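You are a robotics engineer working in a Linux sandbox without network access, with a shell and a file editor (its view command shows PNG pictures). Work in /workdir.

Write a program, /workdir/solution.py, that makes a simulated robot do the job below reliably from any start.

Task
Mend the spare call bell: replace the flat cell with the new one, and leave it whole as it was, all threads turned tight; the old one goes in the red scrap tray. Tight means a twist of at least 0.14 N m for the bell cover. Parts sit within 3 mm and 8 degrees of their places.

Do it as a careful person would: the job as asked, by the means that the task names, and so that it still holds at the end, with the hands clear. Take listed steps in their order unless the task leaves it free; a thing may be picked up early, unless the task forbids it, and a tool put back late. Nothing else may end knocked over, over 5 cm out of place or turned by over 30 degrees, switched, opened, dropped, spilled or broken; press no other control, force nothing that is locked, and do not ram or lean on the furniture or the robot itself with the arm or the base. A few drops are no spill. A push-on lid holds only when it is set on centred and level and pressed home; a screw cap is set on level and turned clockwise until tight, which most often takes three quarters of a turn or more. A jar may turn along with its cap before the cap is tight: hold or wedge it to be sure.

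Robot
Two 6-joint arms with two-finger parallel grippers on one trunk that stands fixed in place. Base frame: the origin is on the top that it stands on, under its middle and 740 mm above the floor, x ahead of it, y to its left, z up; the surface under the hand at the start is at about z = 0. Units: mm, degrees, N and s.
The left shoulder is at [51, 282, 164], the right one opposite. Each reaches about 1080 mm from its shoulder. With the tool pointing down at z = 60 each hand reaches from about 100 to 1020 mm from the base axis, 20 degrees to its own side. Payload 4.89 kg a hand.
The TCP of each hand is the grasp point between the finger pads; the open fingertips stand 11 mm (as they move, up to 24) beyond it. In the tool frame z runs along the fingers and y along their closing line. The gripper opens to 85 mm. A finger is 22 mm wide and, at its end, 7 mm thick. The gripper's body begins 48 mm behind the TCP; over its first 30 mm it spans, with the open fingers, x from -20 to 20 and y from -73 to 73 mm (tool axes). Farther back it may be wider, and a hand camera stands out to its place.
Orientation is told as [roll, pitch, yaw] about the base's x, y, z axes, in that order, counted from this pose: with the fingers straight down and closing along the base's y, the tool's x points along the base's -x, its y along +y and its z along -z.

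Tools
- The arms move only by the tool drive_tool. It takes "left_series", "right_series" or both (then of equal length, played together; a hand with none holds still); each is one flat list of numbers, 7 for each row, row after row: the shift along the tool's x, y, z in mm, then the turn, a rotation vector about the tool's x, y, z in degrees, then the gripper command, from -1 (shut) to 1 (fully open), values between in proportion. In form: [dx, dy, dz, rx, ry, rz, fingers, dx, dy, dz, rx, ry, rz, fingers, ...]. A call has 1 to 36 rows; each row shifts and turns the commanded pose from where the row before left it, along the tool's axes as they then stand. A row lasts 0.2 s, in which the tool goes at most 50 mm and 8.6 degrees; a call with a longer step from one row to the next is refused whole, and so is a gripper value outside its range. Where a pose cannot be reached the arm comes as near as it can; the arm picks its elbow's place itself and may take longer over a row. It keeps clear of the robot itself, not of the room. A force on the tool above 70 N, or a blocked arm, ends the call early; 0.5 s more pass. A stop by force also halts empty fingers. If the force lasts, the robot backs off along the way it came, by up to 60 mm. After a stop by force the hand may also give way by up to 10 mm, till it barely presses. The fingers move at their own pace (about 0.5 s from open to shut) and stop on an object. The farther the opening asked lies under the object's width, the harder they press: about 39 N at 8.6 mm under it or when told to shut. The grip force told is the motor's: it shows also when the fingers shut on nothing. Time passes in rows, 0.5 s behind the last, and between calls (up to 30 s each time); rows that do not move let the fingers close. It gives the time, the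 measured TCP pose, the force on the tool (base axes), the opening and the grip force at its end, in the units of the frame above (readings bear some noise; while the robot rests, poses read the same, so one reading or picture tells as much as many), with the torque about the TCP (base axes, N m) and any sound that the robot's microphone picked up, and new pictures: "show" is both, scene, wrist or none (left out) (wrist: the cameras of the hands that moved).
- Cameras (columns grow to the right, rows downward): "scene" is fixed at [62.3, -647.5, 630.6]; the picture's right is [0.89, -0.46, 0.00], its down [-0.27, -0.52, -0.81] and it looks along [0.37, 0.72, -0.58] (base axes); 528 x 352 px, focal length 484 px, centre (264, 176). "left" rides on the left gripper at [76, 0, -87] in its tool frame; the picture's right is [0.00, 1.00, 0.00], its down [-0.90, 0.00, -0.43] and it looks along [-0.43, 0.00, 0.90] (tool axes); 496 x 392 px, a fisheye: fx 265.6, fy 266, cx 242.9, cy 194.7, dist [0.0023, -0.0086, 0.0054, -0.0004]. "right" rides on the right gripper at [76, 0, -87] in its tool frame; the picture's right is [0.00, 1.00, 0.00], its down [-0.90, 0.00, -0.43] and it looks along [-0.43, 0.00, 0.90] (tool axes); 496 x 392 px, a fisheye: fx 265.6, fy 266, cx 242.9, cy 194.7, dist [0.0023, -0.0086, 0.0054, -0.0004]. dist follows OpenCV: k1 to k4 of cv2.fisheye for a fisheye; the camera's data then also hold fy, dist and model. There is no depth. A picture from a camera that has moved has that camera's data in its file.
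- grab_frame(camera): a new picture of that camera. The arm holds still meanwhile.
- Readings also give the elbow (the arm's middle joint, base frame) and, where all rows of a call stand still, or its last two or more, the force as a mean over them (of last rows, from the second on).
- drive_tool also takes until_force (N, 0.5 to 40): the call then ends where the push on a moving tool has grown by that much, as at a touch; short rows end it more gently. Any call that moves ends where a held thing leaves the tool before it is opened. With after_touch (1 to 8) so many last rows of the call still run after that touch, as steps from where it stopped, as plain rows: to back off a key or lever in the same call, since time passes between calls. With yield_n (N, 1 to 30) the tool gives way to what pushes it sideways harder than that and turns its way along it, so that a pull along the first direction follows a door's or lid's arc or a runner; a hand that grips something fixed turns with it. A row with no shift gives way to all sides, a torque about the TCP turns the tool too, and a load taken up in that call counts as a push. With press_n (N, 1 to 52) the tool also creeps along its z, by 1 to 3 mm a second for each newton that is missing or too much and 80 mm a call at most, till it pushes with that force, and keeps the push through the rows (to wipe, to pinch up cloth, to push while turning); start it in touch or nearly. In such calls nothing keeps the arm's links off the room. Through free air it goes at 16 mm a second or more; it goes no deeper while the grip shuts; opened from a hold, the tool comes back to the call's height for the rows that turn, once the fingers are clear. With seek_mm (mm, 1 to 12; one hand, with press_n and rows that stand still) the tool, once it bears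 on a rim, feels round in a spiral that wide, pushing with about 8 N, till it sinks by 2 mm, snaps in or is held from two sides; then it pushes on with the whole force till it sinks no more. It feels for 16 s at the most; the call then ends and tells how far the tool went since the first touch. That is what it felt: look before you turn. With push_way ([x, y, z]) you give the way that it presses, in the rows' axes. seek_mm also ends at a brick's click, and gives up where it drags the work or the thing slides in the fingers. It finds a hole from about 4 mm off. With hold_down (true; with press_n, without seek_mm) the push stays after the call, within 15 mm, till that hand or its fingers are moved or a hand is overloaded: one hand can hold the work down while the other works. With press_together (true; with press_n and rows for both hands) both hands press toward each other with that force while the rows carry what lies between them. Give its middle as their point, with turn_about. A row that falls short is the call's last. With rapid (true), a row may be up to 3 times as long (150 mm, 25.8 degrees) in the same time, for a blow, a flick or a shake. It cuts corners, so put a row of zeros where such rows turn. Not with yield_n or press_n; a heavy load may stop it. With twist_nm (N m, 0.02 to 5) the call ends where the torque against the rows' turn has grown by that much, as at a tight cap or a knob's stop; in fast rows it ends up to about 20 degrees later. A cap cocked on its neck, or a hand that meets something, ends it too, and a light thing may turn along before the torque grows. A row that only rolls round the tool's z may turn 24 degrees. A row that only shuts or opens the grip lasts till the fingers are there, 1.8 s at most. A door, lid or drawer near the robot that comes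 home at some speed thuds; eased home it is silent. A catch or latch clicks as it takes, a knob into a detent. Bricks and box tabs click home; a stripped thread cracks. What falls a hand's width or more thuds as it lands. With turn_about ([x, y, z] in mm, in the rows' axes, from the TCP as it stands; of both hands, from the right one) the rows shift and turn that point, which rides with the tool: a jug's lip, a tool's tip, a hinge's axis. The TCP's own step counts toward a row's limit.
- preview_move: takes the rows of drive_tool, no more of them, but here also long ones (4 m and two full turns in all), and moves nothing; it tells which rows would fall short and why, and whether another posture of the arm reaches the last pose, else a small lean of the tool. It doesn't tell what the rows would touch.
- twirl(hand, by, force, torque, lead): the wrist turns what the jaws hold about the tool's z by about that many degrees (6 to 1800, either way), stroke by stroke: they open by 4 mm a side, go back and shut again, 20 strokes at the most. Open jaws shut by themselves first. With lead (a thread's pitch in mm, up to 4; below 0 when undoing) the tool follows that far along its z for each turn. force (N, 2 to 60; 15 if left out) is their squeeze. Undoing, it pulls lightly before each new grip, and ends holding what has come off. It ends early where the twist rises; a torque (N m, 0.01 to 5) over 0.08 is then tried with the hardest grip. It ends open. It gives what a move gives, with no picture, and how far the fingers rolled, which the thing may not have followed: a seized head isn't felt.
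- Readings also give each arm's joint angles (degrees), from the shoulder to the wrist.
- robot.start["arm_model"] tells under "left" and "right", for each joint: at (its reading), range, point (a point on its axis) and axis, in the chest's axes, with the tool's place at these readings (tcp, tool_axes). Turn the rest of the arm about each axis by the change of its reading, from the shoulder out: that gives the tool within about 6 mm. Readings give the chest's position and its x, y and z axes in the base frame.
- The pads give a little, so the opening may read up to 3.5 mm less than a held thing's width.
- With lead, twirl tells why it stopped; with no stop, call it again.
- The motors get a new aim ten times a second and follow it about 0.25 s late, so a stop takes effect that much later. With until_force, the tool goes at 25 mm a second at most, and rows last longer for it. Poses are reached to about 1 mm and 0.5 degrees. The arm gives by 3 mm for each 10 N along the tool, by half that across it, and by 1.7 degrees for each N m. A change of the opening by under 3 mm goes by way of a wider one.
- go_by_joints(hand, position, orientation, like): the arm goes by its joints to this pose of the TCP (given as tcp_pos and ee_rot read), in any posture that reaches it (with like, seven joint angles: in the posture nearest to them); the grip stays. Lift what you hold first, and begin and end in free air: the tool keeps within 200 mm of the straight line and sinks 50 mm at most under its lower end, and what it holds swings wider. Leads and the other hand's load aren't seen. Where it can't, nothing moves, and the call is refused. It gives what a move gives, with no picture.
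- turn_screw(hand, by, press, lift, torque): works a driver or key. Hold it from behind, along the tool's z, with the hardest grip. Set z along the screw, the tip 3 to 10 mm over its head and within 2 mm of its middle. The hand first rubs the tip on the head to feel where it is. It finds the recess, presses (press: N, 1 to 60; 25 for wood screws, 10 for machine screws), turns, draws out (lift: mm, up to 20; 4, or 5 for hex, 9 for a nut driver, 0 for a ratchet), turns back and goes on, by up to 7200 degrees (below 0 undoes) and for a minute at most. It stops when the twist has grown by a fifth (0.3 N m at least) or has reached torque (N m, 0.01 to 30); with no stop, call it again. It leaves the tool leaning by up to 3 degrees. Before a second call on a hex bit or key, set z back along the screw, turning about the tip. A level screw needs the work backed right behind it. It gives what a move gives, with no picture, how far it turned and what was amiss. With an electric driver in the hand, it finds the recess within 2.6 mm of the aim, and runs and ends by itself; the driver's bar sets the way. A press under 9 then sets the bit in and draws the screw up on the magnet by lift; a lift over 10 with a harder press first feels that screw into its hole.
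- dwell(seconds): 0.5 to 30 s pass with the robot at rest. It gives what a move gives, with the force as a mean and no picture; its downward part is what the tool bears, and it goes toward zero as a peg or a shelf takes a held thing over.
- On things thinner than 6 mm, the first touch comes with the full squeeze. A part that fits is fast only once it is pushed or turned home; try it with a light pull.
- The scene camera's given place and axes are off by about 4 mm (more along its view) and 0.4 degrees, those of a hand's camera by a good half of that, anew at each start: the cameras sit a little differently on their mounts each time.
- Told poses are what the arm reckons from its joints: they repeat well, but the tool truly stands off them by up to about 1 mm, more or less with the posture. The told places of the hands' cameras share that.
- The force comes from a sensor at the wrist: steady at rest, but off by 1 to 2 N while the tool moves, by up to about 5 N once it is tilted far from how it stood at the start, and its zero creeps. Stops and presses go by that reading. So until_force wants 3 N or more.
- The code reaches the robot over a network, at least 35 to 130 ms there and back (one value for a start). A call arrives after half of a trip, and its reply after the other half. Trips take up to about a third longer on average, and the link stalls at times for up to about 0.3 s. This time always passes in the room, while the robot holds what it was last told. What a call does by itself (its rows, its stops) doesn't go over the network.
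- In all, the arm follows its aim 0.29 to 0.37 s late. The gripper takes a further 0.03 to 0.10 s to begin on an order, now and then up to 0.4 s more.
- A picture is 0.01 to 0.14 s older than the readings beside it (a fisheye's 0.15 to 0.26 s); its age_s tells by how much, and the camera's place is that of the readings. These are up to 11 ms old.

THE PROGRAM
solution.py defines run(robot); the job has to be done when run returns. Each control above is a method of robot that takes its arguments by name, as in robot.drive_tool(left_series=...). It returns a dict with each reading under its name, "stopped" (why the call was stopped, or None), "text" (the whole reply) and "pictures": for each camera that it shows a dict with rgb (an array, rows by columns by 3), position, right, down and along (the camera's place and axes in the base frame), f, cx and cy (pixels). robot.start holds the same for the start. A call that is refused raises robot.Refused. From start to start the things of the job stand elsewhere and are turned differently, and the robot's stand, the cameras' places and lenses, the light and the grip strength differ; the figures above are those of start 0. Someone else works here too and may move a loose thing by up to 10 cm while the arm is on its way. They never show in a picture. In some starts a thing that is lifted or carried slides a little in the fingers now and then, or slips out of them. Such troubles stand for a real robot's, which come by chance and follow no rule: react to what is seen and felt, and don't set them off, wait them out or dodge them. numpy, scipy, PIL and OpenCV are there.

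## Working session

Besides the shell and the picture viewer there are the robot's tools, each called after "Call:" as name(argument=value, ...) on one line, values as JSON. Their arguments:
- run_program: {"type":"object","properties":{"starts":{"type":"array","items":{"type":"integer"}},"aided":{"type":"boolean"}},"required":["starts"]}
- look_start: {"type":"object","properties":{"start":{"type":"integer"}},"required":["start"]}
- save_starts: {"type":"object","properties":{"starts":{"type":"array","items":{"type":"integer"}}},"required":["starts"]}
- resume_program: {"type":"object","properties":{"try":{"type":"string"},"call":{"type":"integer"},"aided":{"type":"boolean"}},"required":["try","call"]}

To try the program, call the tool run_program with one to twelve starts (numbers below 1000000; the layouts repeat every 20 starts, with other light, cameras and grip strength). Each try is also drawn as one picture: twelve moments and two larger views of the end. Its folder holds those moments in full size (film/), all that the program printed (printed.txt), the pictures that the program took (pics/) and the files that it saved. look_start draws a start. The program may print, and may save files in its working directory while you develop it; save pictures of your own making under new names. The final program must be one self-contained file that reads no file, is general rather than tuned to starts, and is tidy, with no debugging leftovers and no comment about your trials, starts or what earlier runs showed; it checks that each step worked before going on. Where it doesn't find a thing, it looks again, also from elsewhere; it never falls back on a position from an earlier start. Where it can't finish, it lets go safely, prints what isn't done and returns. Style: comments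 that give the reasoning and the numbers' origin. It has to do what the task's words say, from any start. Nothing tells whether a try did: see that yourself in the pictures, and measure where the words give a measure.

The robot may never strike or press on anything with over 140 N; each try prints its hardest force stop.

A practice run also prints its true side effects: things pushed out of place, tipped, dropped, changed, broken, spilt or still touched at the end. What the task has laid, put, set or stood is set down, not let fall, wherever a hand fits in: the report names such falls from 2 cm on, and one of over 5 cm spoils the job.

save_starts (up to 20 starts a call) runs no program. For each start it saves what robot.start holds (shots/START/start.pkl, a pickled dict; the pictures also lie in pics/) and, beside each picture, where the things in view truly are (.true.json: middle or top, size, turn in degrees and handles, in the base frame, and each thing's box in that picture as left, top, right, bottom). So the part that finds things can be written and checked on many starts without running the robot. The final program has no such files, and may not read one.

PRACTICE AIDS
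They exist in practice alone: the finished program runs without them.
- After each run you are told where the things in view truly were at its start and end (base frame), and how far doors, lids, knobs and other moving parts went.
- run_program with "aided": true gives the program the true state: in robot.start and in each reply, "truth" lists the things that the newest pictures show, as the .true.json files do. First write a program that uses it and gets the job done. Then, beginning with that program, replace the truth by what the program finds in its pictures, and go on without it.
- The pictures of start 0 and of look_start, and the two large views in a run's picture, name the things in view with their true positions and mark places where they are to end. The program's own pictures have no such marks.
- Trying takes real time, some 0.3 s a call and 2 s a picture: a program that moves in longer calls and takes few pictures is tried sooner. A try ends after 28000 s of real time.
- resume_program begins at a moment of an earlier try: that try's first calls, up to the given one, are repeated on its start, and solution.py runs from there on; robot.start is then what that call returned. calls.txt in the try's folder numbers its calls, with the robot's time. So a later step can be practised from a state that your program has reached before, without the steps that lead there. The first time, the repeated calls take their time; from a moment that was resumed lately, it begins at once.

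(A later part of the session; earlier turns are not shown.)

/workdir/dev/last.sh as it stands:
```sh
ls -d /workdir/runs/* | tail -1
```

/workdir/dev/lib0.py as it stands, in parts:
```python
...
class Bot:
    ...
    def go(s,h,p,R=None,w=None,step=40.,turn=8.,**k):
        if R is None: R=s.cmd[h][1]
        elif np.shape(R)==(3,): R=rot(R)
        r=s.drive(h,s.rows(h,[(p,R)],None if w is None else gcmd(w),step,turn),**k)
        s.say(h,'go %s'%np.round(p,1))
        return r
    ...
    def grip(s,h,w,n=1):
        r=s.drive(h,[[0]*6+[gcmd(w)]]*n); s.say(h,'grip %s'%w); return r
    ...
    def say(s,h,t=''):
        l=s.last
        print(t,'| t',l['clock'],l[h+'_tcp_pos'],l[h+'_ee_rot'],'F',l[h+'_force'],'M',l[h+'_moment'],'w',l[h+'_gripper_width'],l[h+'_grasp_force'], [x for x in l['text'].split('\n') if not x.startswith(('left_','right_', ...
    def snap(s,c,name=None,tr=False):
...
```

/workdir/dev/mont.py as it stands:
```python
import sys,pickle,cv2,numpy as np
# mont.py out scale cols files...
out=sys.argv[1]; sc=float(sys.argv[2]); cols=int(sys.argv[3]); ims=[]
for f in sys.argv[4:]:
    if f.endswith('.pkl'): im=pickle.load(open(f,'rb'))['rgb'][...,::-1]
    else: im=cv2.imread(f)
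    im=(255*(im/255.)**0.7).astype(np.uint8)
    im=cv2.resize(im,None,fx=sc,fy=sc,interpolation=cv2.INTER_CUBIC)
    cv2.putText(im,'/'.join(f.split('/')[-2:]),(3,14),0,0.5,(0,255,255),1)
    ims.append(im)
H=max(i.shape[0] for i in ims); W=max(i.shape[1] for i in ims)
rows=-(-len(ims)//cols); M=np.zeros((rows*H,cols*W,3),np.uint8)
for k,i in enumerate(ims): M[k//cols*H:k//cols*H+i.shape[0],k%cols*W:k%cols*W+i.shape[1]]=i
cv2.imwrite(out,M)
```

Call:
resume_program(try="004_start0", call=13, aided=true)

```text
start 0: the program ran to its end; ended at 124 s after 34 calls; force stops 0; side effects: none; picture: runs/006_start0/film.png
truly, at the start (base frame, mm): bell key middle [255.0, 0.0, 49.0], turned -90.0 degrees; new cell middle [297.0, -100.0, 5.0], turned -45.0 degrees; bell cover middle [255.0, 0.0, 34.0], turned -90.0 degrees; red scrap tray top [235.0, 200.0, 4.0], turned -90.0 degrees; bell leaflet middle [502.0, -70.0, 133.0], turned -71.0 degrees; scrap tray middle [235.0, 200.0, 15.0], turned -90.0 degrees
truly, at the end (base frame, mm): switch board middle [255.0, 0.0, 39.0], turned -89.0 degrees; bell key middle [160.0, 40.0, 7.0], turned -87.0 degrees; new cell middle [297.0, -100.0, 5.0], turned -45.0 degrees; bell cover middle [161.0, -61.0, 14.0], turned 90.0 degrees; red scrap tray top [235.0, 200.0, 4.0], turned -90.0 degrees; bell foot middle [255.0, 0.0, 24.0], turned -89.0 degrees; cell rest middle [235.0, -160.0, 5.0], turned -90.0 degrees; scrap tray middle [235.0, 200.0, 15.0], turned -90.0 degrees; bell leaflet middle [502.0, -70.0, 133.0], turned -71.0 degrees
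111.0 [160.1, 39.6, 28.4] [0.3, 0.0, -0.1] F [0.1, 0.7, 0.0] M [-0.13, 0.02, 0.02] w 28.8 14.7 ["stopped in row 8 (right hand): the force on the tool changed by as much as was asked; the commanded pose now lies on the row's line, as far along as the tool got"]
grip 45 | t 112.1 [160.0, 39.6, 28.4] [0.3, 0.0, -0.1] F [0.1, 0.8, 0.2] M [-0.15, 0.02, 0.02] w 44.8 0.0 []
go [165  40  60] | t 113.5 [165.5, 40.1, 60.2] [-0.2, 0.3, -0.1] F [0.1, 0.3, -0.5] M [-0.04, 0.01, 0.0] w 84.8 0.3 []
   T k5 {'name': 'switch board', 'centre': [255.0, 0.0, 39.0], 'size': [33.0, 33.0, 15.0], 'yaw': -89.0, 'tilt': 0, 'foot_top_z': [32.0, 47.0]}
   T k5 {'name': 'bell key', 'centre': [160.0, 40.0, 7.0], 'size': [35.0, 33.0, 14.0], 'yaw': -87.0, 'tilt': 0, 'foot_top_z': [0.0, 14.0]}
   T k5 {'name': 'new cell', 'centre': [297.0, -100.0, 5.0], 'size': [28.0, 10.0, 10.0], 'yaw': -45.0, 'tilt': 0, 'foot_top_z': [0.0, 10.0]}
   T k5 {'name': 'bell cover', 'centre': [161.0, -61.0, 14.0], 'size': [57.0, 57.0, 28.0], 'yaw': 90.0, 'tilt': 0, 'foot_top_z': [0.0, 28.0]}
   T k5 {'name': 'bell foot', 'centre': [255.0, 0.0, 24.0], 'size': [56.0, 56.0, 24.0], 'yaw': -89.0, 'tilt': 0, 'foot_top_z': [12.0, 36.0]}
go [165  40 110] | t 114.6 [165.5, 40.4, 110.0] [-0.2, 0.3, -0.1] F [0.1, 0.6, -0.7] M [-0.1, 0.01, 0.01] w 84.8 0.1 []
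go [265   0  77] | t 115.8 [266.3, 0.5, 76.8] [-0.1, 0.5, -0.1] F [-0.5, 0.4, 0.0] M [-0.1, -0.1, 0.02] w 84.8 0.1 []
   T b0 {'name': 'switch board', 'centre': [255.0, 0.0, 39.0], 'size': [33.0, 33.0, 15.0], 'yaw': -89.0, 'tilt': 0, 'foot_top_z': [32.0, 47.0]}
   T b0 {'name': 'bell key', 'centre': [160.0, 40.0, 7.0], 'size': [35.0, 33.0, 14.0], 'yaw': -87.0, 'tilt': 0, 'foot_top_z': [0.0, 14.0]}
   T b0 {'name': 'new cell', 'centre': [297.0, -100.0, 5.0], 'size': [28.0, 10.0, 10.0], 'yaw': -45.0, 'tilt': 0, 'foot_top_z': [0.0, 10.0]}
   T b0 {'name': 'bell cover', 'centre': [161.0, -61.0, 14.0], 'size': [57.0, 57.0, 28.0], 'yaw': 90.0, 'tilt': 0, 'foot_top_z': [0.0, 28.0]}
   T b0 {'name': 'bell foot', 'centre': [255.0, 0.0, 24.0], 'size': [56.0, 56.0, 24.0], 'yaw': -89.0, 'tilt': 0, 'foot_top_z': [12.0, 36.0]}
go [243   0  77] | t 117.3 [243.5, 0.4, 77.6] [-0.2, 30.1, -0.1] F [-0.1, 1.3, 1.2] M [-0.24, -0.03, 0.12] w 84.8 0.0 []
go [255  10  77] | t 120.4 [255.9, 10.5, 76.8] [0.1, 0.2, 89.8] F [0.4, 0.0, 0.0] M [-0.01, 0.05, 0.01] w 84.8 0.0 []
go [265   0  87] | t 123.6 [265.9, 0.6, 86.6] [0.1, 0.2, -0.2] F [-0.2, 0.2, -0.1] M [-0.03, -0.03, 0.01] w 84.8 0.1 []
```

```bash
cd /workdir && F=$(sh dev/last.sh); echo $F; grep -v "new cell\|bell foot" $F/printed.txt | head -40; python3 dev/mont.py m1.png 1.4 3 $F/k?.pkl $F/b?.pkl
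```

```text
/workdir/runs/006_start0
start | t 82.2 [255.2, -0.2, 113.9] [0.0, 0.1, -160.2] F [0.4, 0.4, -0.6] M [-0.06, 0.05, 0.01] w 56.8 38.9 []
unwind | t 85.0 [255.5, -0.3, 113.0] [-0.1, -0.1, 0.3] F [0.3, 0.1, -0.5] M [-0.02, 0.02, 0.01] w 56.8 38.7 []
go [160 -60 114] | t 86.2 [160.0, -60.2, 114.0] [-0.1, -0.1, 0.3] F [0.3, 1.0, -0.3] M [-0.14, 0.04, 0.0] w 56.8 38.6 []
go [160 -60  30] | t 87.5 [160.1, -60.7, 30.2] [-0.2, -0.1, 0.3] F [-0.4, 0.3, 0.2] M [-0.04, -0.05, 0.03] w 56.8 38.9 []
go [160 -60  10] | t 89.1 [160.2, -60.3, 24.3] [-0.2, -0.1, 0.3] F [0.1, 0.4, -0.4] M [-0.04, 0.0, 0.05] w 56.8 38.4 ["stopped in row 5 (right hand): the force on the tool changed by as much as was asked; the commanded pose now lies on the row's line, as far along as the tool got"]
grip 75 | t 90.1 [160.2, -60.3, 24.2] [-0.2, -0.1, 0.3] F [0.0, 0.6, -0.8] M [-0.09, -0.01, 0.04] w 75.5 0.1 []
go [160 -60  90] | t 91.2 [160.3, -59.8, 90.4] [0.4, 0.1, -0.1] F [-0.5, 0.5, -1.1] M [-0.06, -0.06, -0.01] w 85.1 0.2 []
   T c0 {'name': 'switch board', 'centre': [255.0, 0.0, 39.0], 'size': [33.0, 33.0, 15.0], 'yaw': -89.0, 'tilt': 0, 'foot_top_z': [32.0, 47.0]}
   T c0 {'name': 'bell key', 'centre': [255.0, 0.0, 49.0], 'size': [35.0, 33.0, 14.0], 'yaw': -87.0, 'tilt': 0, 'foot_top_z': [42.0, 56.0]}
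   T c0 {'name': 'bell cover', 'centre': [161.0, -61.0, 14.0], 'size': [57.0, 57.0, 28.0], 'yaw': 90.0, 'tilt': 0, 'foot_top_z': [0.0, 28.0]}
go [265   0  91] | t 92.7 [265.5, -0.1, 90.9] [0.2, 0.3, -0.1] F [-0.2, -0.3, -0.5] M [0.0, -0.07, 0.01] w 85.1 0.1 []
   T k0 {'name': 'switch board', 'centre': [255.0, 0.0, 39.0], 'size': [33.0, 33.0, 15.0], 'yaw': -89.0, 'tilt': 0, 'foot_top_z': [32.0, 47.0]}
   T k0 {'name': 'bell key', 'centre': [255.0, 0.0, 49.0], 'size': [35.0, 33.0, 14.0], 'yaw': -87.0, 'tilt': 0, 'foot_top_z': [42.0, 56.0]}
   T k0 {'name': 'bell cover', 'centre': [161.0, -61.0, 14.0], 'size': [57.0, 57.0, 28.0], 'yaw': 90.0, 'tilt': 0, 'foot_top_z': [0.0, 28.0]}
go [243   0  91] | t 94.2 [244.3, 0.0, 91.7] [0.3, 30.1, 0.1] F [0.0, 0.2, 1.3] M [-0.12, -0.09, 0.02] w 85.1 0.0 []
go [255  10  91] | t 97.3 [256.0, 9.6, 90.7] [0.3, -0.3, 89.7] F [-0.2, 0.3, 0.0] M [-0.04, -0.05, 0.0] w 85.1 0.1 []
go [265   0 101] | t 100.4 [266.0, -0.7, 100.6] [0.3, 0.0, -0.2] F [0.4, 0.4, 0.1] M [-0.08, 0.07, 0.04] w 85.1 0.0 []
go [255   0  90] | t 101.8 [255.5, -0.7, 89.5] [0.3, 0.0, -0.1] F [0.1, 0.6, 0.4] M [-0.1, 0.01, 0.0] w 45.1 0.1 []
go [255   0  71] | t 103.0 [255.8, -0.3, 71.0] [0.3, 0.0, -0.1] F [-0.3, 0.5, 0.3] M [-0.07, -0.04, 0.03] w 45.1 0.1 []
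grip 24 | t 104.1 [255.6, -0.1, 70.5] [0.3, 0.0, -0.1] F [-0.6, -0.2, 0.1] M [-0.01, -0.1, 0.03] w 28.8 15.1 []
   T k3 {'name': 'switch board', 'centre': [255.0, 0.0, 39.0], 'size': [33.0, 33.0, 15.0], 'yaw': -89.0, 'tilt': 0, 'foot_top_z': [32.0, 47.0]}
   T k3 {'name': 'bell key', 'centre': [256.0, 0.0, 49.0], 'size': [35.0, 33.0, 14.0], 'yaw': -87.0, 'tilt': 1, 'foot_top_z': [42.0, 56.0]}
   T k3 {'name': 'bell cover', 'centre': [161.0, -61.0, 14.0], 'size': [57.0, 57.0, 28.0], 'yaw': 90.0, 'tilt': 0, 'foot_top_z': [0.0, 28.0]}
go [255   0 110] | t 106.4 [255.5, -0.8, 110.0] [0.3, 0.0, -0.1] F [-0.2, -0.2, -0.8] M [0.02, -0.04, 0.02] w 28.8 14.8 []
   T k4 {'name': 'switch board', 'centre': [255.0, 0.0, 39.0], 'size': [33.0, 33.0, 15.0], 'yaw': -89.0, 'tilt': 0, 'foot_top_z': [32.0, 47.0]}
   T k4 {'name': 'bell key', 'centre': [255.0, -1.0, 89.0], 'size': [35.0, 33.0, 14.0], 'yaw': -87.0, 'tilt': 1, 'foot_top_z': [81.0, 96.0]}
   T k4 {'name': 'bell cover', 'centre': [161.0, -61.0, 14.0], 'size': [57.0, 57.0, 28.0], 'yaw': 90.0, 'tilt': 0, 'foot_top_z': [0.0, 28.0]}
go [160  40 110] | t 107.7 [160.4, 39.9, 109.8] [0.3, 0.0, -0.1] F [0.7, 0.1, 0.1] M [-0.03, 0.09, 0.01] w 28.8 15.2 []
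go [160  40  40] | t 108.8 [160.4, 39.9, 39.8] [0.3, 0.0, -0.1] F [0.6, 0.3, -0.2] M [-0.05, 0.07, 0.02] w 28.8 14.7 []
go [160  40  10] | t 111.0 [160.1, 39.6, 28.4] [0.3, 0.0, -0.1] F [0.1, 0.7, 0.0] M [-0.13, 0.02, 0.02] w 28.8 14.7 ["stopped in row 8 (right hand): the force on the tool changed by as much as was asked; the commanded pose now lies on the row's line, as far along as the tool got"]
grip 45 | t 112.1 [160.0, 39.6, 28.4] [0.3, 0.0, -0.1] F [0.1, 0.8, 0.2] M [-0.15, 0.02, 0.02] w 44.8 0.0 []
go [165  40  60] | t 113.5 [165.5, 40.1, 60.2] [-0.2, 0.3, -0.1] F [0.1, 0.3, -0.5] M [-0.04, 0.01, 0.0] w 84.8 0.3 []
   T k5 {'name': 'switch board', 'centre': [255.0, 0.0, 39.0], 'size': [33.0, 33.0, 15.0], 'yaw': -89.0, 'tilt': 0, 'foot_top_z': [32.0, 47.0]}
   T k5 {'name': 'bell key', 'centre': [160.0, 40.0, 7.0], 'size': [35.0, 33.0, 14.0], 'yaw': -87.0, 'tilt': 0, 'foot_top_z': [0.0, 14.0]}
   T k5 {'name': 'bell cover', 'centre': [161.0, -61.0, 14.0], 'size': [57.0, 57.0, 28.0], 'yaw': 90.0, 'tilt': 0, 'foot_top_z': [0.0, 28.0]}
go [165  40 110] | t 114.6 [165.5, 40.4, 110.0] [-0.2, 0.3, -0.1] F [0.1, 0.6, -0.7] M [-0.1, 0.01, 0.01] w 84.8 0.1 []
go [265   0  77] | t 115.8 [266.3, 0.5, 76.8] [-0.1, 0.5, -0.1] F [-0.5, 0.4, 0.0] M [-0.1, -0.1, 0.02] w 84.8 0.1 []
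   T b0 {'name': 'switch board', 'centre': [255.0, 0.0, 39.0], 'size': [33.0, 33.0, 15.0], 'yaw': -89.0, 'tilt': 0, 'foot_top_z': [32.0, 47.0]}
   T b0 {'name': 'bell key', 'centre': [160.0, 40.0, 7.0], 'size': [35.0, 33.0, 14.0], 'yaw': -87.0, 'tilt': 0, 'foot_top_z': [0.0, 14.0]}
   T b0 {'name': 'bell cover', 'centre': [161.0, -61.0, 14.0], 'size': [57.0, 57.0, 28.0], 'yaw': 90.0, 'tilt': 0, 'foot_top_z': [0.0, 28.0]}
```

View /workdir/m1.png

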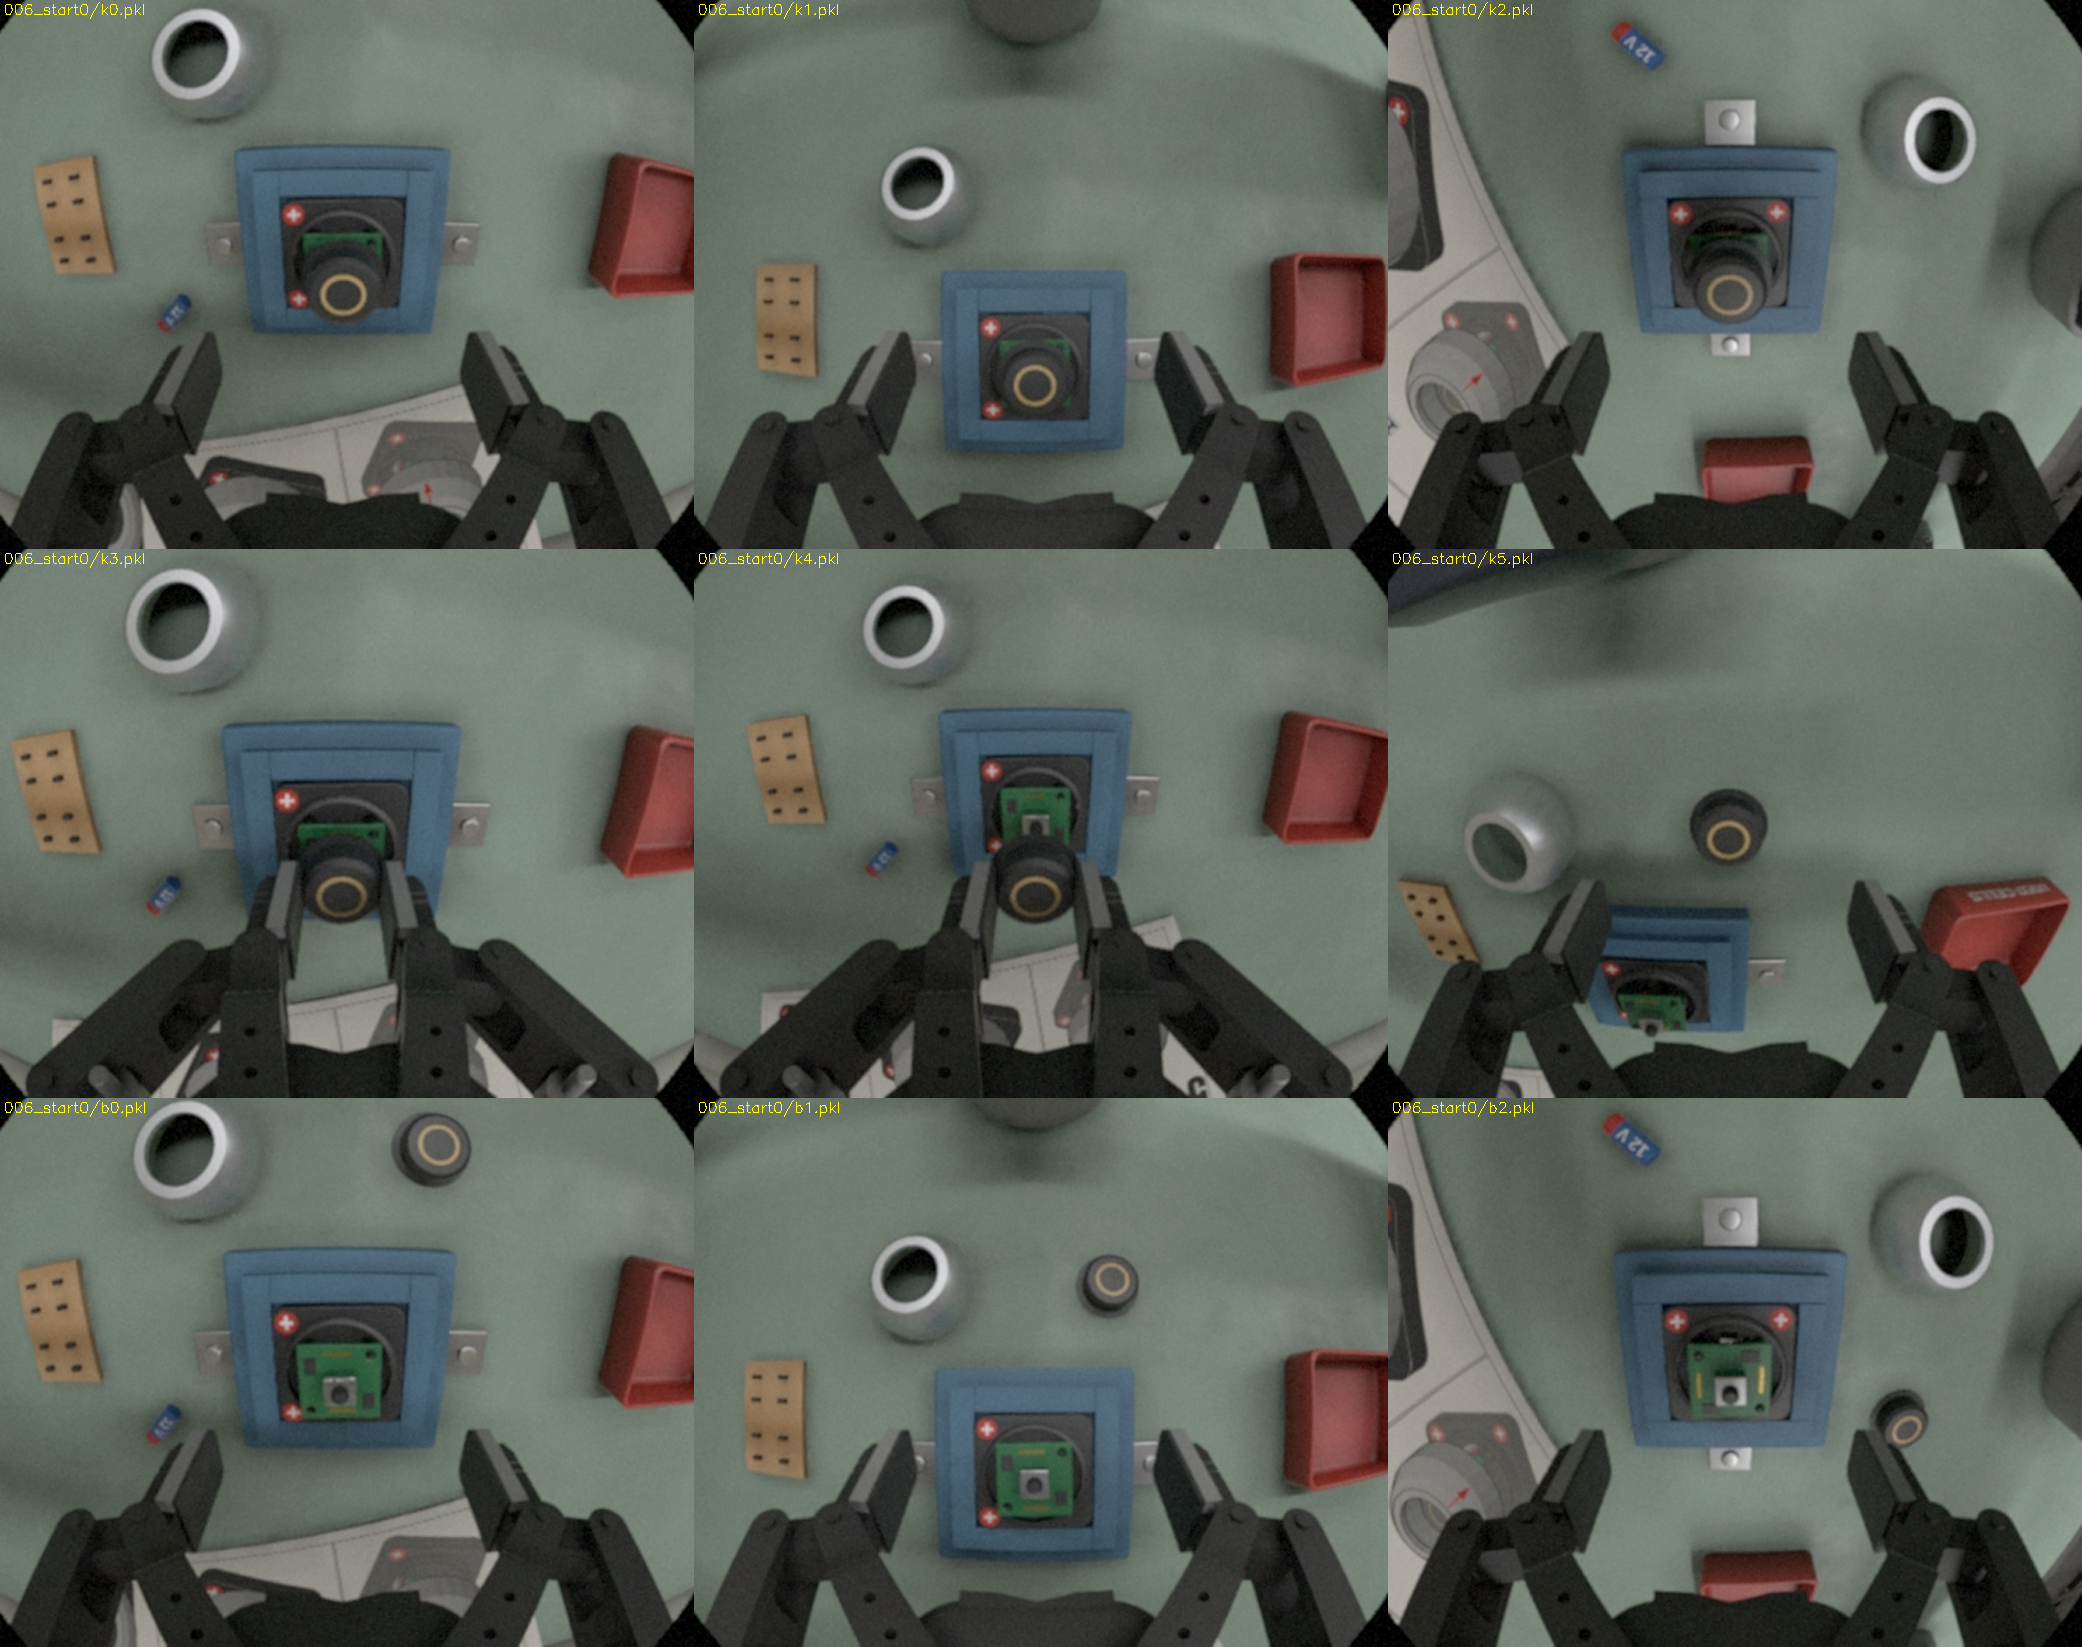

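```bash
cd /workdir && tail -2 runs/006_start0/calls.txt; cat > dev/e1.py <<'EOF'
def run(robot):
    b=Bot(robot)
    h='right'
    b.say(h,'start')
    b.go(h,[280,0,45],[0,25,0],w=85); b.snap(h,'b0',1)
    b.go(h,[255,0,80],[0,0,0],w=26)
    b.go(h,[255,0,60.5],[0,0,0],step=8)
    b.snap(h,'b1')
    b.grip(h,6)
    b.snap(h,'b2',1)
    b.go(h,[255,0,100],[0,0,0],step=5)
    b.snap(h,'b3',1)
    b.go(h,[160,110,100],[0,0,0])
    b.go(h,[160,110,40],[0,0,0])
    b.go(h,[160,110,10],[0,0,0],step=2,until_force=4)
    b.grip(h,30)
    b.go(h,[180,110,40],[0,0,0],w=30)
    b.go(h,[180,110,40],[0,0,0],w=85)
    b.snap(h,'b4',1)
    b.go(h,[165,40,110],[0,0,0],w=85)
    b.go(h,[280,0,45],[0,25,0],w=85); b.snap(h,'c0',1)
    b.go(h,[255,0,45],[0,0,0],w=85); b.snap(h,'c1')
    b.go(h,[255,0,45],[0,0,90],w=85); b.snap(h,'c2')
    b.go(h,[255,25,45],[-25,0,90],w=85); b.snap(h,'c3')
    b.go(h,[255,0,80],[0,0,90],w=85)
EOF
sed -i 's/\[-25,0,90\]/[0,25,90]/' dev/e1.py
cat dev/lib0.py dev/e1.py > solution.py
```

```text
46 120.5 s grab_frame
47 123.6 s drive_tool
```

Call:
resume_program(try="006_start0", call=47, aided=true)

```text
start 0: the program ran to its end; ended at 149 s after 26 calls; force stops 0; side effects: none; picture: runs/007_start0/film.png
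truly, at the start (base frame, mm): bell key middle [255.0, 0.0, 49.0], turned -90.0 degrees; new cell middle [297.0, -100.0, 5.0], turned -45.0 degrees; bell cover middle [255.0, 0.0, 34.0], turned -90.0 degrees; red scrap tray top [235.0, 200.0, 4.0], turned -90.0 degrees; bell leaflet middle [502.0, -70.0, 133.0], turned -71.0 degrees; scrap tray middle [235.0, 200.0, 15.0], turned -90.0 degrees
truly, at the end (base frame, mm): switch board middle [172.0, 108.0, 7.0], turned -84.0 degrees; bell key middle [160.0, 40.0, 7.0], turned -87.0 degrees; new cell middle [297.0, -100.0, 5.0], turned -45.0 degrees; bell cover middle [161.0, -61.0, 14.0], turned 90.0 degrees; flat cell middle [255.0, -1.0, 25.0], turned -90.0 degrees; red scrap tray top [235.0, 200.0, 4.0], turned -90.0 degrees; bell foot middle [255.0, 0.0, 24.0], turned -90.0 degrees; cell rest middle [235.0, -160.0, 5.0], turned -90.0 degrees; scrap tray middle [235.0, 200.0, 15.0], turned -90.0 degrees; bell leaflet middle [502.0, -70.0, 133.0], turned -71.0 degrees
 t 137.8 [180.5, 109.8, 40.6] [0.2, -0.1, 0.0] F [-0.1, -0.4, -0.4] M [0.03, -0.04, -0.01] w 32.3 10.0 []
go [180 110  40] | t 139.1 [180.4, 110.1, 40.9] [0.1, -0.4, 0.0] F [0.1, 0.2, -0.2] M [-0.04, 0.0, -0.01] w 85.1 0.1 []
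   T b4 {'name': 'switch board', 'centre': [172.0, 108.0, 7.0], 'size': [33.0, 33.0, 15.0], 'yaw': -84.0, 'tilt': 0, 'foot_top_z': [0.0, 15.0]}
   T b4 {'name': 'bell key', 'centre': [160.0, 40.0, 7.0], 'size': [35.0, 33.0, 14.0], 'yaw': -87.0, 'tilt': 0, 'foot_top_z': [0.0, 14.0]}
   T b4 {'name': 'new cell', 'centre': [297.0, -100.0, 5.0], 'size': [28.0, 10.0, 10.0], 'yaw': -45.0, 'tilt': 0, 'foot_top_z': [0.0, 10.0]}
   T b4 {'name': 'bell cover', 'centre': [161.0, -61.0, 14.0], 'size': [57.0, 57.0, 28.0], 'yaw': 90.0, 'tilt': 0, 'foot_top_z': [0.0, 28.0]}
   T b4 {'name': 'bell foot', 'centre': [255.0, 0.0, 24.0], 'size': [56.0, 56.0, 24.0], 'yaw': -90.0, 'tilt': 0, 'foot_top_z': [12.0, 36.0]}
go [165  40 110] | t 140.4 [165.1, 40.2, 110.3] [0.3, -0.4, 0.0] F [0.7, 0.4, -0.3] M [-0.07, 0.07, 0.0] w 85.1 0.0 []
go [280   0  45] | t 141.8 [280.5, 0.5, 46.0] [0.1, 24.8, 0.2] F [-0.5, 0.4, 1.2] M [-0.12, -0.12, 0.04] w 85.1 0.1 []
   T c0 {'name': 'switch board', 'centre': [172.0, 108.0, 7.0], 'size': [33.0, 33.0, 15.0], 'yaw': -84.0, 'tilt': 0, 'foot_top_z': [0.0, 15.0]}
   T c0 {'name': 'bell key', 'centre': [160.0, 40.0, 7.0], 'size': [35.0, 33.0, 14.0], 'yaw': -87.0, 'tilt': 0, 'foot_top_z': [0.0, 14.0]}
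   T c0 {'name': 'new cell', 'centre': [297.0, -100.0, 5.0], 'size': [28.0, 10.0, 10.0], 'yaw': -45.0, 'tilt': 0, 'foot_top_z': [0.0, 10.0]}
   T c0 {'name': 'bell cover', 'centre': [161.0, -61.0, 14.0], 'size': [57.0, 57.0, 28.0], 'yaw': 90.0, 'tilt': 0, 'foot_top_z': [0.0, 28.0]}
   T c0 {'name': 'flat cell', 'centre': [255.0, -1.0, 25.0], 'size': [28.0, 10.0, 10.0], 'yaw': -90.0, 'tilt': 0, 'foot_top_z': [20.0, 30.0]}
   T c0 {'name': 'bell foot', 'centre': [255.0, 0.0, 24.0], 'size': [56.0, 56.0, 24.0], 'yaw': -90.0, 'tilt': 0, 'foot_top_z': [12.0, 36.0]}
go [255   0  45] | t 143.3 [255.3, 0.0, 45.7] [-0.1, -0.1, 0.1] F [0.4, 0.9, -0.1] M [-0.14, 0.08, 0.0] w 85.1 0.1 []
go [255   0  45] | t 146.4 [255.3, 0.1, 45.3] [-0.2, -0.4, 90.2] F [-0.3, 0.3, -0.3] M [-0.05, -0.05, 0.01] w 85.1 0.0 []
go [255  25  45] | t 147.9 [255.2, 25.3, 46.0] [-0.5, 25.0, 89.9] F [0.0, 0.2, 0.2] M [0.04, 0.04, 0.03] w 85.1 0.1 []
go [255   0  80] | t 149.4 [255.4, 0.1, 80.7] [-0.1, -0.2, 90.1] F [0.3, -0.4, -0.7] M [0.07, 0.03, -0.01] w 85.1 0.0 []
```

```bash
cd /workdir && F=$(sh dev/last.sh); echo $F; grep -v "new cell\|bell foot\|bell key\|bell cover" $F/printed.txt | head -40; python3 dev/mont.py m1.png 1.4 3 $F/b?.pkl $F/c?.pkl
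```

```text
/workdir/runs/007_start0
start | t 123.6 [265.8, 0.8, 86.5] [0.1, 0.2, -0.2] F [-0.2, 0.2, -0.1] M [-0.03, -0.03, 0.01] w 84.8 0.1 []
go [280   0  45] | t 125.0 [279.5, -0.7, 45.3] [-0.2, 24.9, 0.1] F [0.0, 0.2, 0.5] M [-0.08, -0.01, 0.02] w 84.8 0.0 []
   T b0 {'name': 'switch board', 'centre': [255.0, 0.0, 39.0], 'size': [33.0, 33.0, 15.0], 'yaw': -89.0, 'tilt': 0, 'foot_top_z': [32.0, 47.0]}
go [255   0  80] | t 126.6 [254.9, -0.6, 80.1] [-0.3, 0.0, -0.1] F [0.3, -0.2, 0.0] M [0.02, 0.05, -0.02] w 32.3 23.0 []
go [255.    0.   60.5] | t 127.8 [255.3, -0.4, 62.0] [-0.3, 0.2, 0.0] F [-0.7, -0.5, 4.1] M [-0.07, 0.0, 0.02] w 32.3 23.4 []
grip 6 | t 129.3 [255.3, -0.2, 62.0] [-0.2, 0.3, 0.0] F [-0.8, -0.1, 2.9] M [-0.03, 0.01, 0.03] w 32.3 37.6 []
   T b2 {'name': 'switch board', 'centre': [241.0, -1.0, 43.0], 'size': [33.0, 33.0, 15.0], 'yaw': -90.0, 'tilt': 16, 'foot_top_z': [32.0, 55.0]}
go [255   0 100] | t 131.6 [254.9, -0.4, 99.5] [-0.3, 0.2, 0.0] F [-0.8, 0.1, -1.3] M [-0.04, -0.14, -0.01] w 32.3 38.0 []
   T b3 {'name': 'switch board', 'centre': [241.0, -1.0, 81.0], 'size': [33.0, 33.0, 15.0], 'yaw': -90.0, 'tilt': 17, 'foot_top_z': [69.0, 92.0]}
go [160 110 100] | t 133.1 [159.2, 109.1, 99.5] [-0.3, 0.2, 0.0] F [0.8, 0.4, -0.5] M [-0.06, 0.12, 0.0] w 32.3 38.1 []
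go [160 110  40] | t 134.2 [159.7, 109.3, 39.5] [-0.2, 0.2, 0.0] F [-0.5, 0.2, -0.3] M [-0.04, -0.08, 0.02] w 32.3 37.4 []
go [160 110  10] | t 136.2 [159.3, 109.2, 29.9] [-0.3, 0.2, 0.0] F [0.4, 0.0, -0.2] M [-0.02, 0.04, 0.04] w 32.3 38.0 ["stopped in row 7 (right hand): the force on the tool changed by as much as was asked; the commanded pose now lies on the row's line, as far along as the tool got"]
grip 30 | t 137.0 [159.3, 109.2, 29.9] [-0.3, 0.2, 0.0] F [0.3, 0.0, 0.0] M [0.0, 0.02, 0.04] w 32.3 9.8 []
go [180 110  40] | t 137.8 [180.5, 109.8, 40.6] [0.2, -0.1, 0.0] F [-0.1, -0.4, -0.4] M [0.03, -0.04, -0.01] w 32.3 10.0 []
go [180 110  40] | t 139.1 [180.4, 110.1, 40.9] [0.1, -0.4, 0.0] F [0.1, 0.2, -0.2] M [-0.04, 0.0, -0.01] w 85.1 0.1 []
   T b4 {'name': 'switch board', 'centre': [172.0, 108.0, 7.0], 'size': [33.0, 33.0, 15.0], 'yaw': -84.0, 'tilt': 0, 'foot_top_z': [0.0, 15.0]}
go [165  40 110] | t 140.4 [165.1, 40.2, 110.3] [0.3, -0.4, 0.0] F [0.7, 0.4, -0.3] M [-0.07, 0.07, 0.0] w 85.1 0.0 []
go [280   0  45] | t 141.8 [280.5, 0.5, 46.0] [0.1, 24.8, 0.2] F [-0.5, 0.4, 1.2] M [-0.12, -0.12, 0.04] w 85.1 0.1 []
   T c0 {'name': 'switch board', 'centre': [172.0, 108.0, 7.0], 'size': [33.0, 33.0, 15.0], 'yaw': -84.0, 'tilt': 0, 'foot_top_z': [0.0, 15.0]}
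   T c0 {'name': 'flat cell', 'centre': [255.0, -1.0, 25.0], 'size': [28.0, 10.0, 10.0], 'yaw': -90.0, 'tilt': 0, 'foot_top_z': [20.0, 30.0]}
go [255   0  45] | t 143.3 [255.3, 0.0, 45.7] [-0.1, -0.1, 0.1] F [0.4, 0.9, -0.1] M [-0.14, 0.08, 0.0] w 85.1 0.1 []
go [255   0  45] | t 146.4 [255.3, 0.1, 45.3] [-0.2, -0.4, 90.2] F [-0.3, 0.3, -0.3] M [-0.05, -0.05, 0.01] w 85.1 0.0 []
go [255  25  45] | t 147.9 [255.2, 25.3, 46.0] [-0.5, 25.0, 89.9] F [0.0, 0.2, 0.2] M [0.04, 0.04, 0.03] w 85.1 0.1 []
go [255   0  80] | t 149.4 [255.4, 0.1, 80.7] [-0.1, -0.2, 90.1] F [0.3, -0.4, -0.7] M [0.07, 0.03, -0.01] w 85.1 0.0 []
```

View /workdir/m1.png

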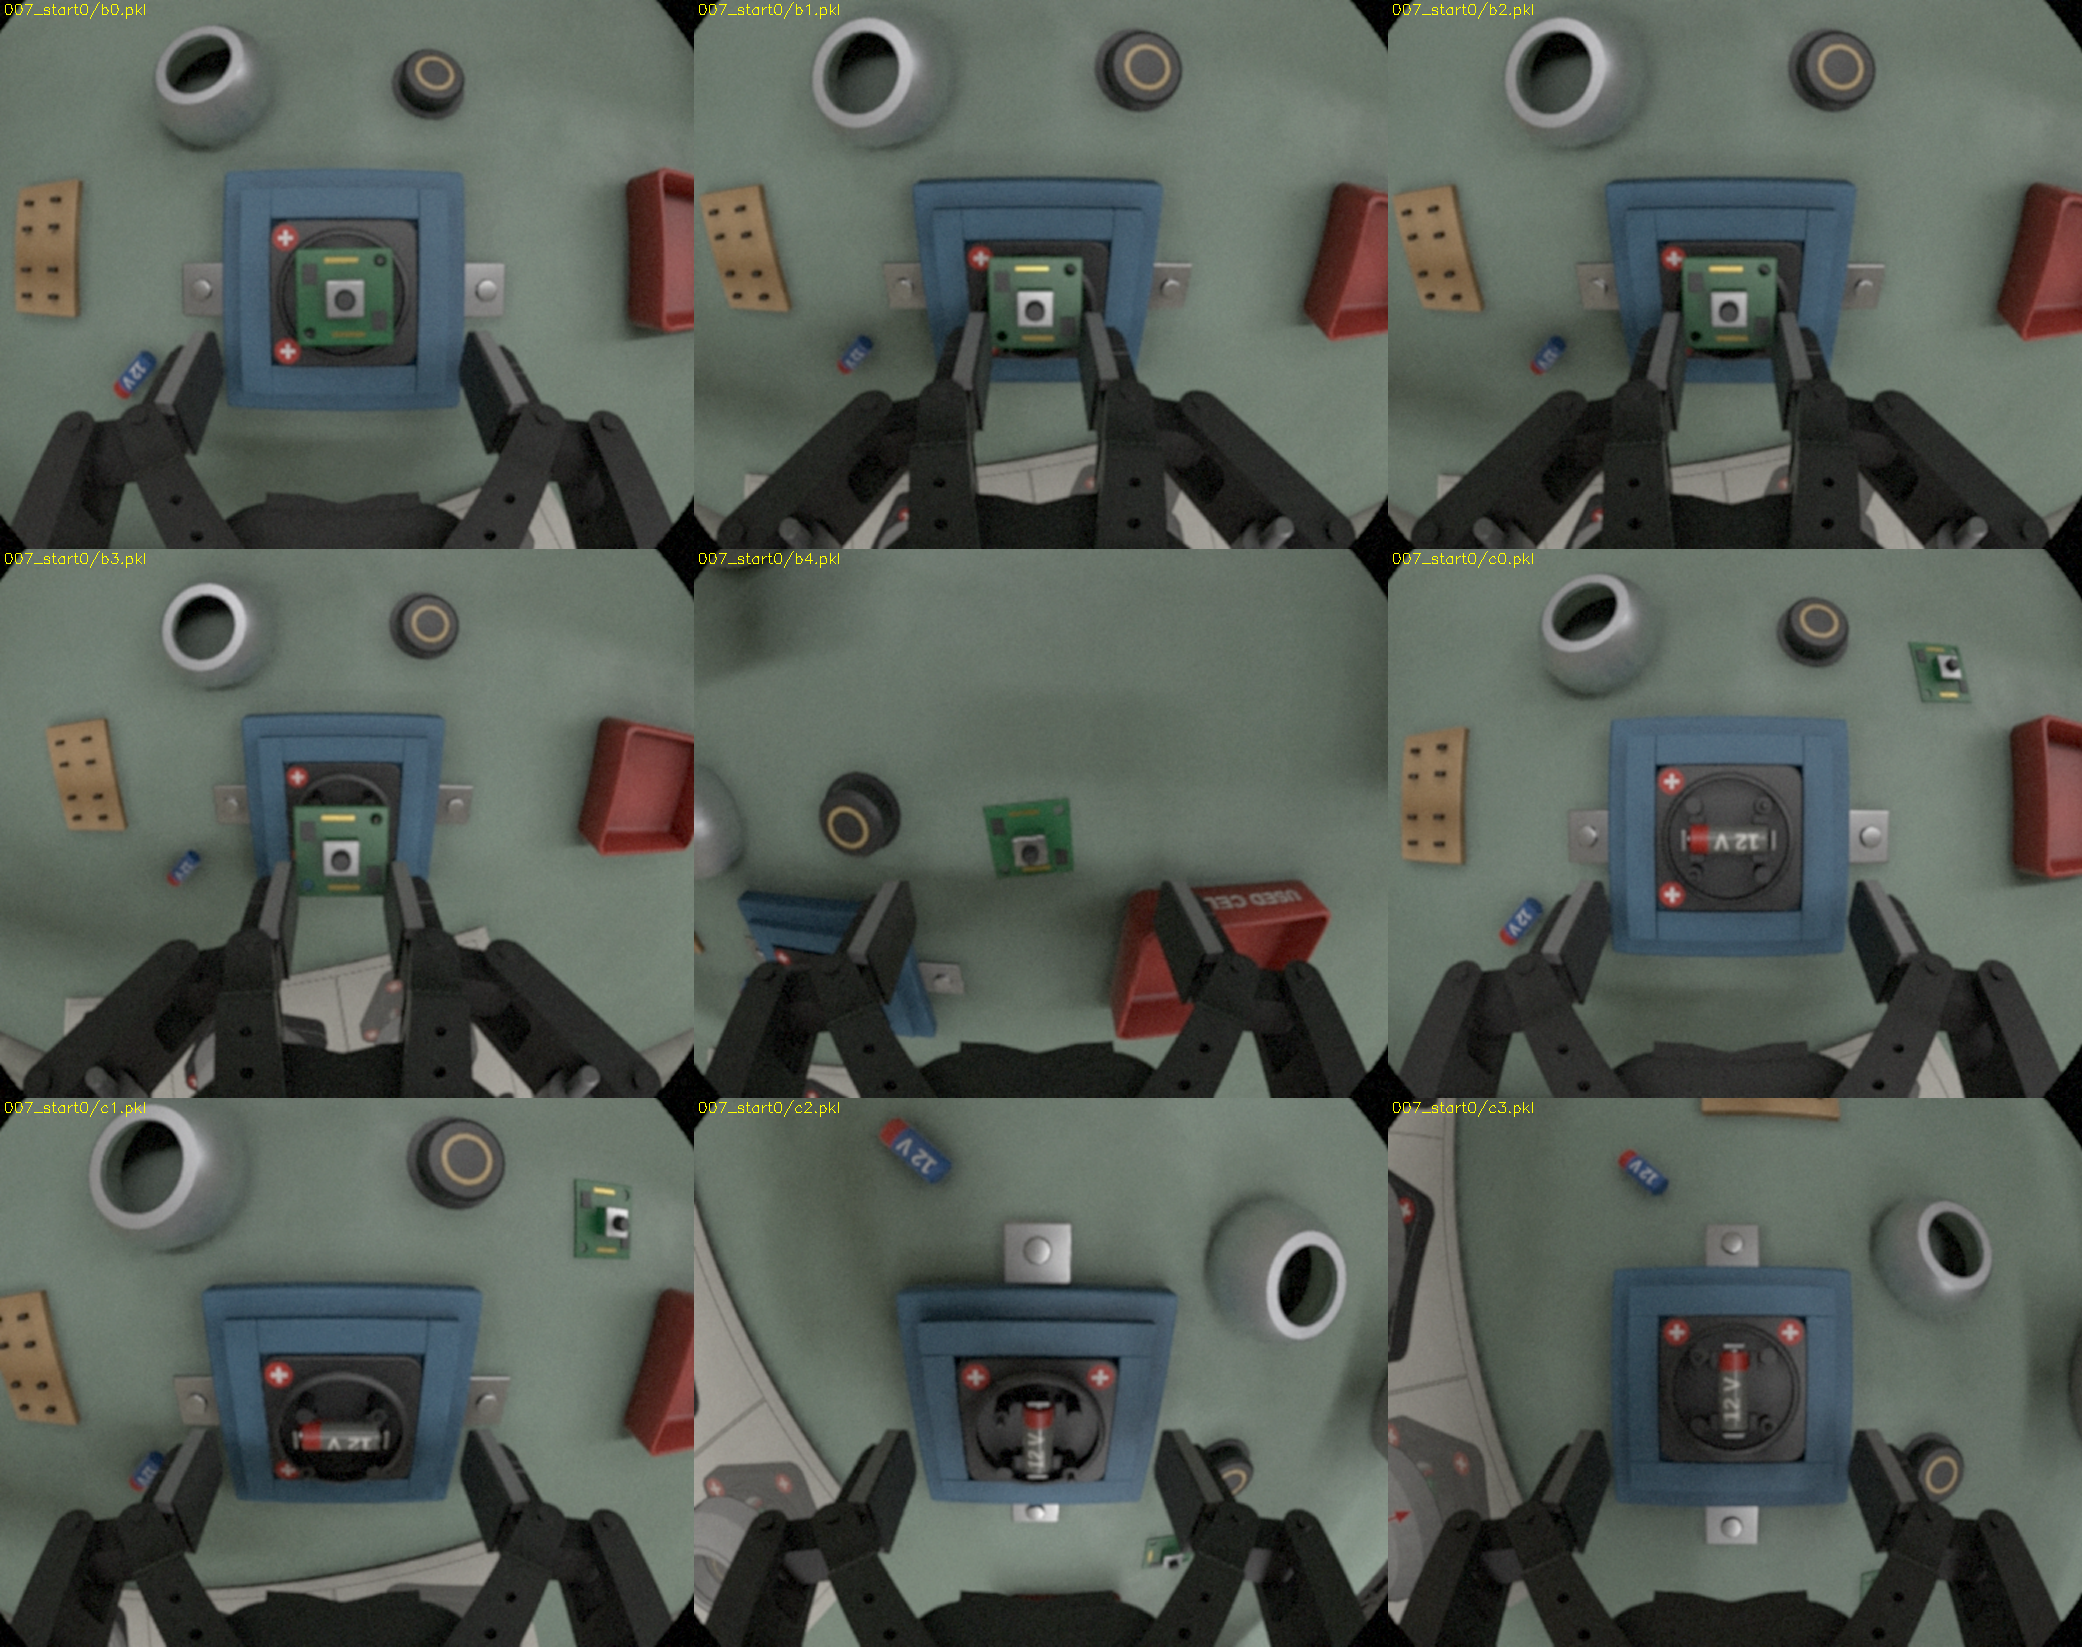

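```bash
cd /workdir && cat > dev/vis0.py <<'EOF'
import numpy as np, cv2, pickle
def load(f): return pickle.load(open(f,'rb'))
def project(pic,P):
    d=np.asarray(P,float)-pic['position']
    x,y,z=d@np.asarray(pic['right']),d@np.asarray(pic['down']),d@np.asarray(pic['along'])
    if pic.get('model')=='fisheye':
        r=np.hypot(x,y); t=np.arctan2(r,z); k=pic['dist']
        s=t*(1+k[0]*t**2+k[1]*t**4+k[2]*t**6+k[3]*t**8)/np.maximum(r,1e-9)
    else: s=1/z
    return np.stack([pic['cx']+pic['f']*x*s,pic['cy']+pic.get('fy',pic['f'])*y*s],-1)
def rect(pic,c,z,half,res,grid=10):
    # rows: +x down, cols: +y right
    a=np.arange(-half,half+1e-6,res)
    X,Y=np.meshgrid(c[0]+a,c[1]+a,indexing='ij')
    uv=project(pic,np.stack([X,Y,np.full_like(X,z)],-1)).astype(np.float32)
    im=cv2.remap(pic['rgb'],uv[...,0],uv[...,1],cv2.INTER_CUBIC)[...,::-1]
    im=(255*np.clip(im/200.,0,1)**0.55).astype(np.uint8).copy()
    if grid:
        for gx in np.arange(-(half//grid)*grid,half+1,grid):
            for gy in np.arange(-(half//grid)*grid,half+1,grid):
                cv2.drawMarker(im,(int((gy+half)/res),int((gx+half)/res)),(0,255,255),0,5 if gx or gy else 15,1)
    return im
EOF
python3 - <<'EOF'
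import sys; sys.path.insert(0,'dev')
from vis0 import *
F='runs/007_start0/'
a=[rect(load(F+n+'.pkl'),(255,0),z,32,0.1) for n,z in [('b0',33.6),('c0',32),('c3',32),('c0',25),('c1',25),('c2',25)]]
cv2.imwrite('m1.png',np.vstack([np.hstack(a[:3]),np.hstack(a[3:])]))
EOF
```

```text
(no output)
```

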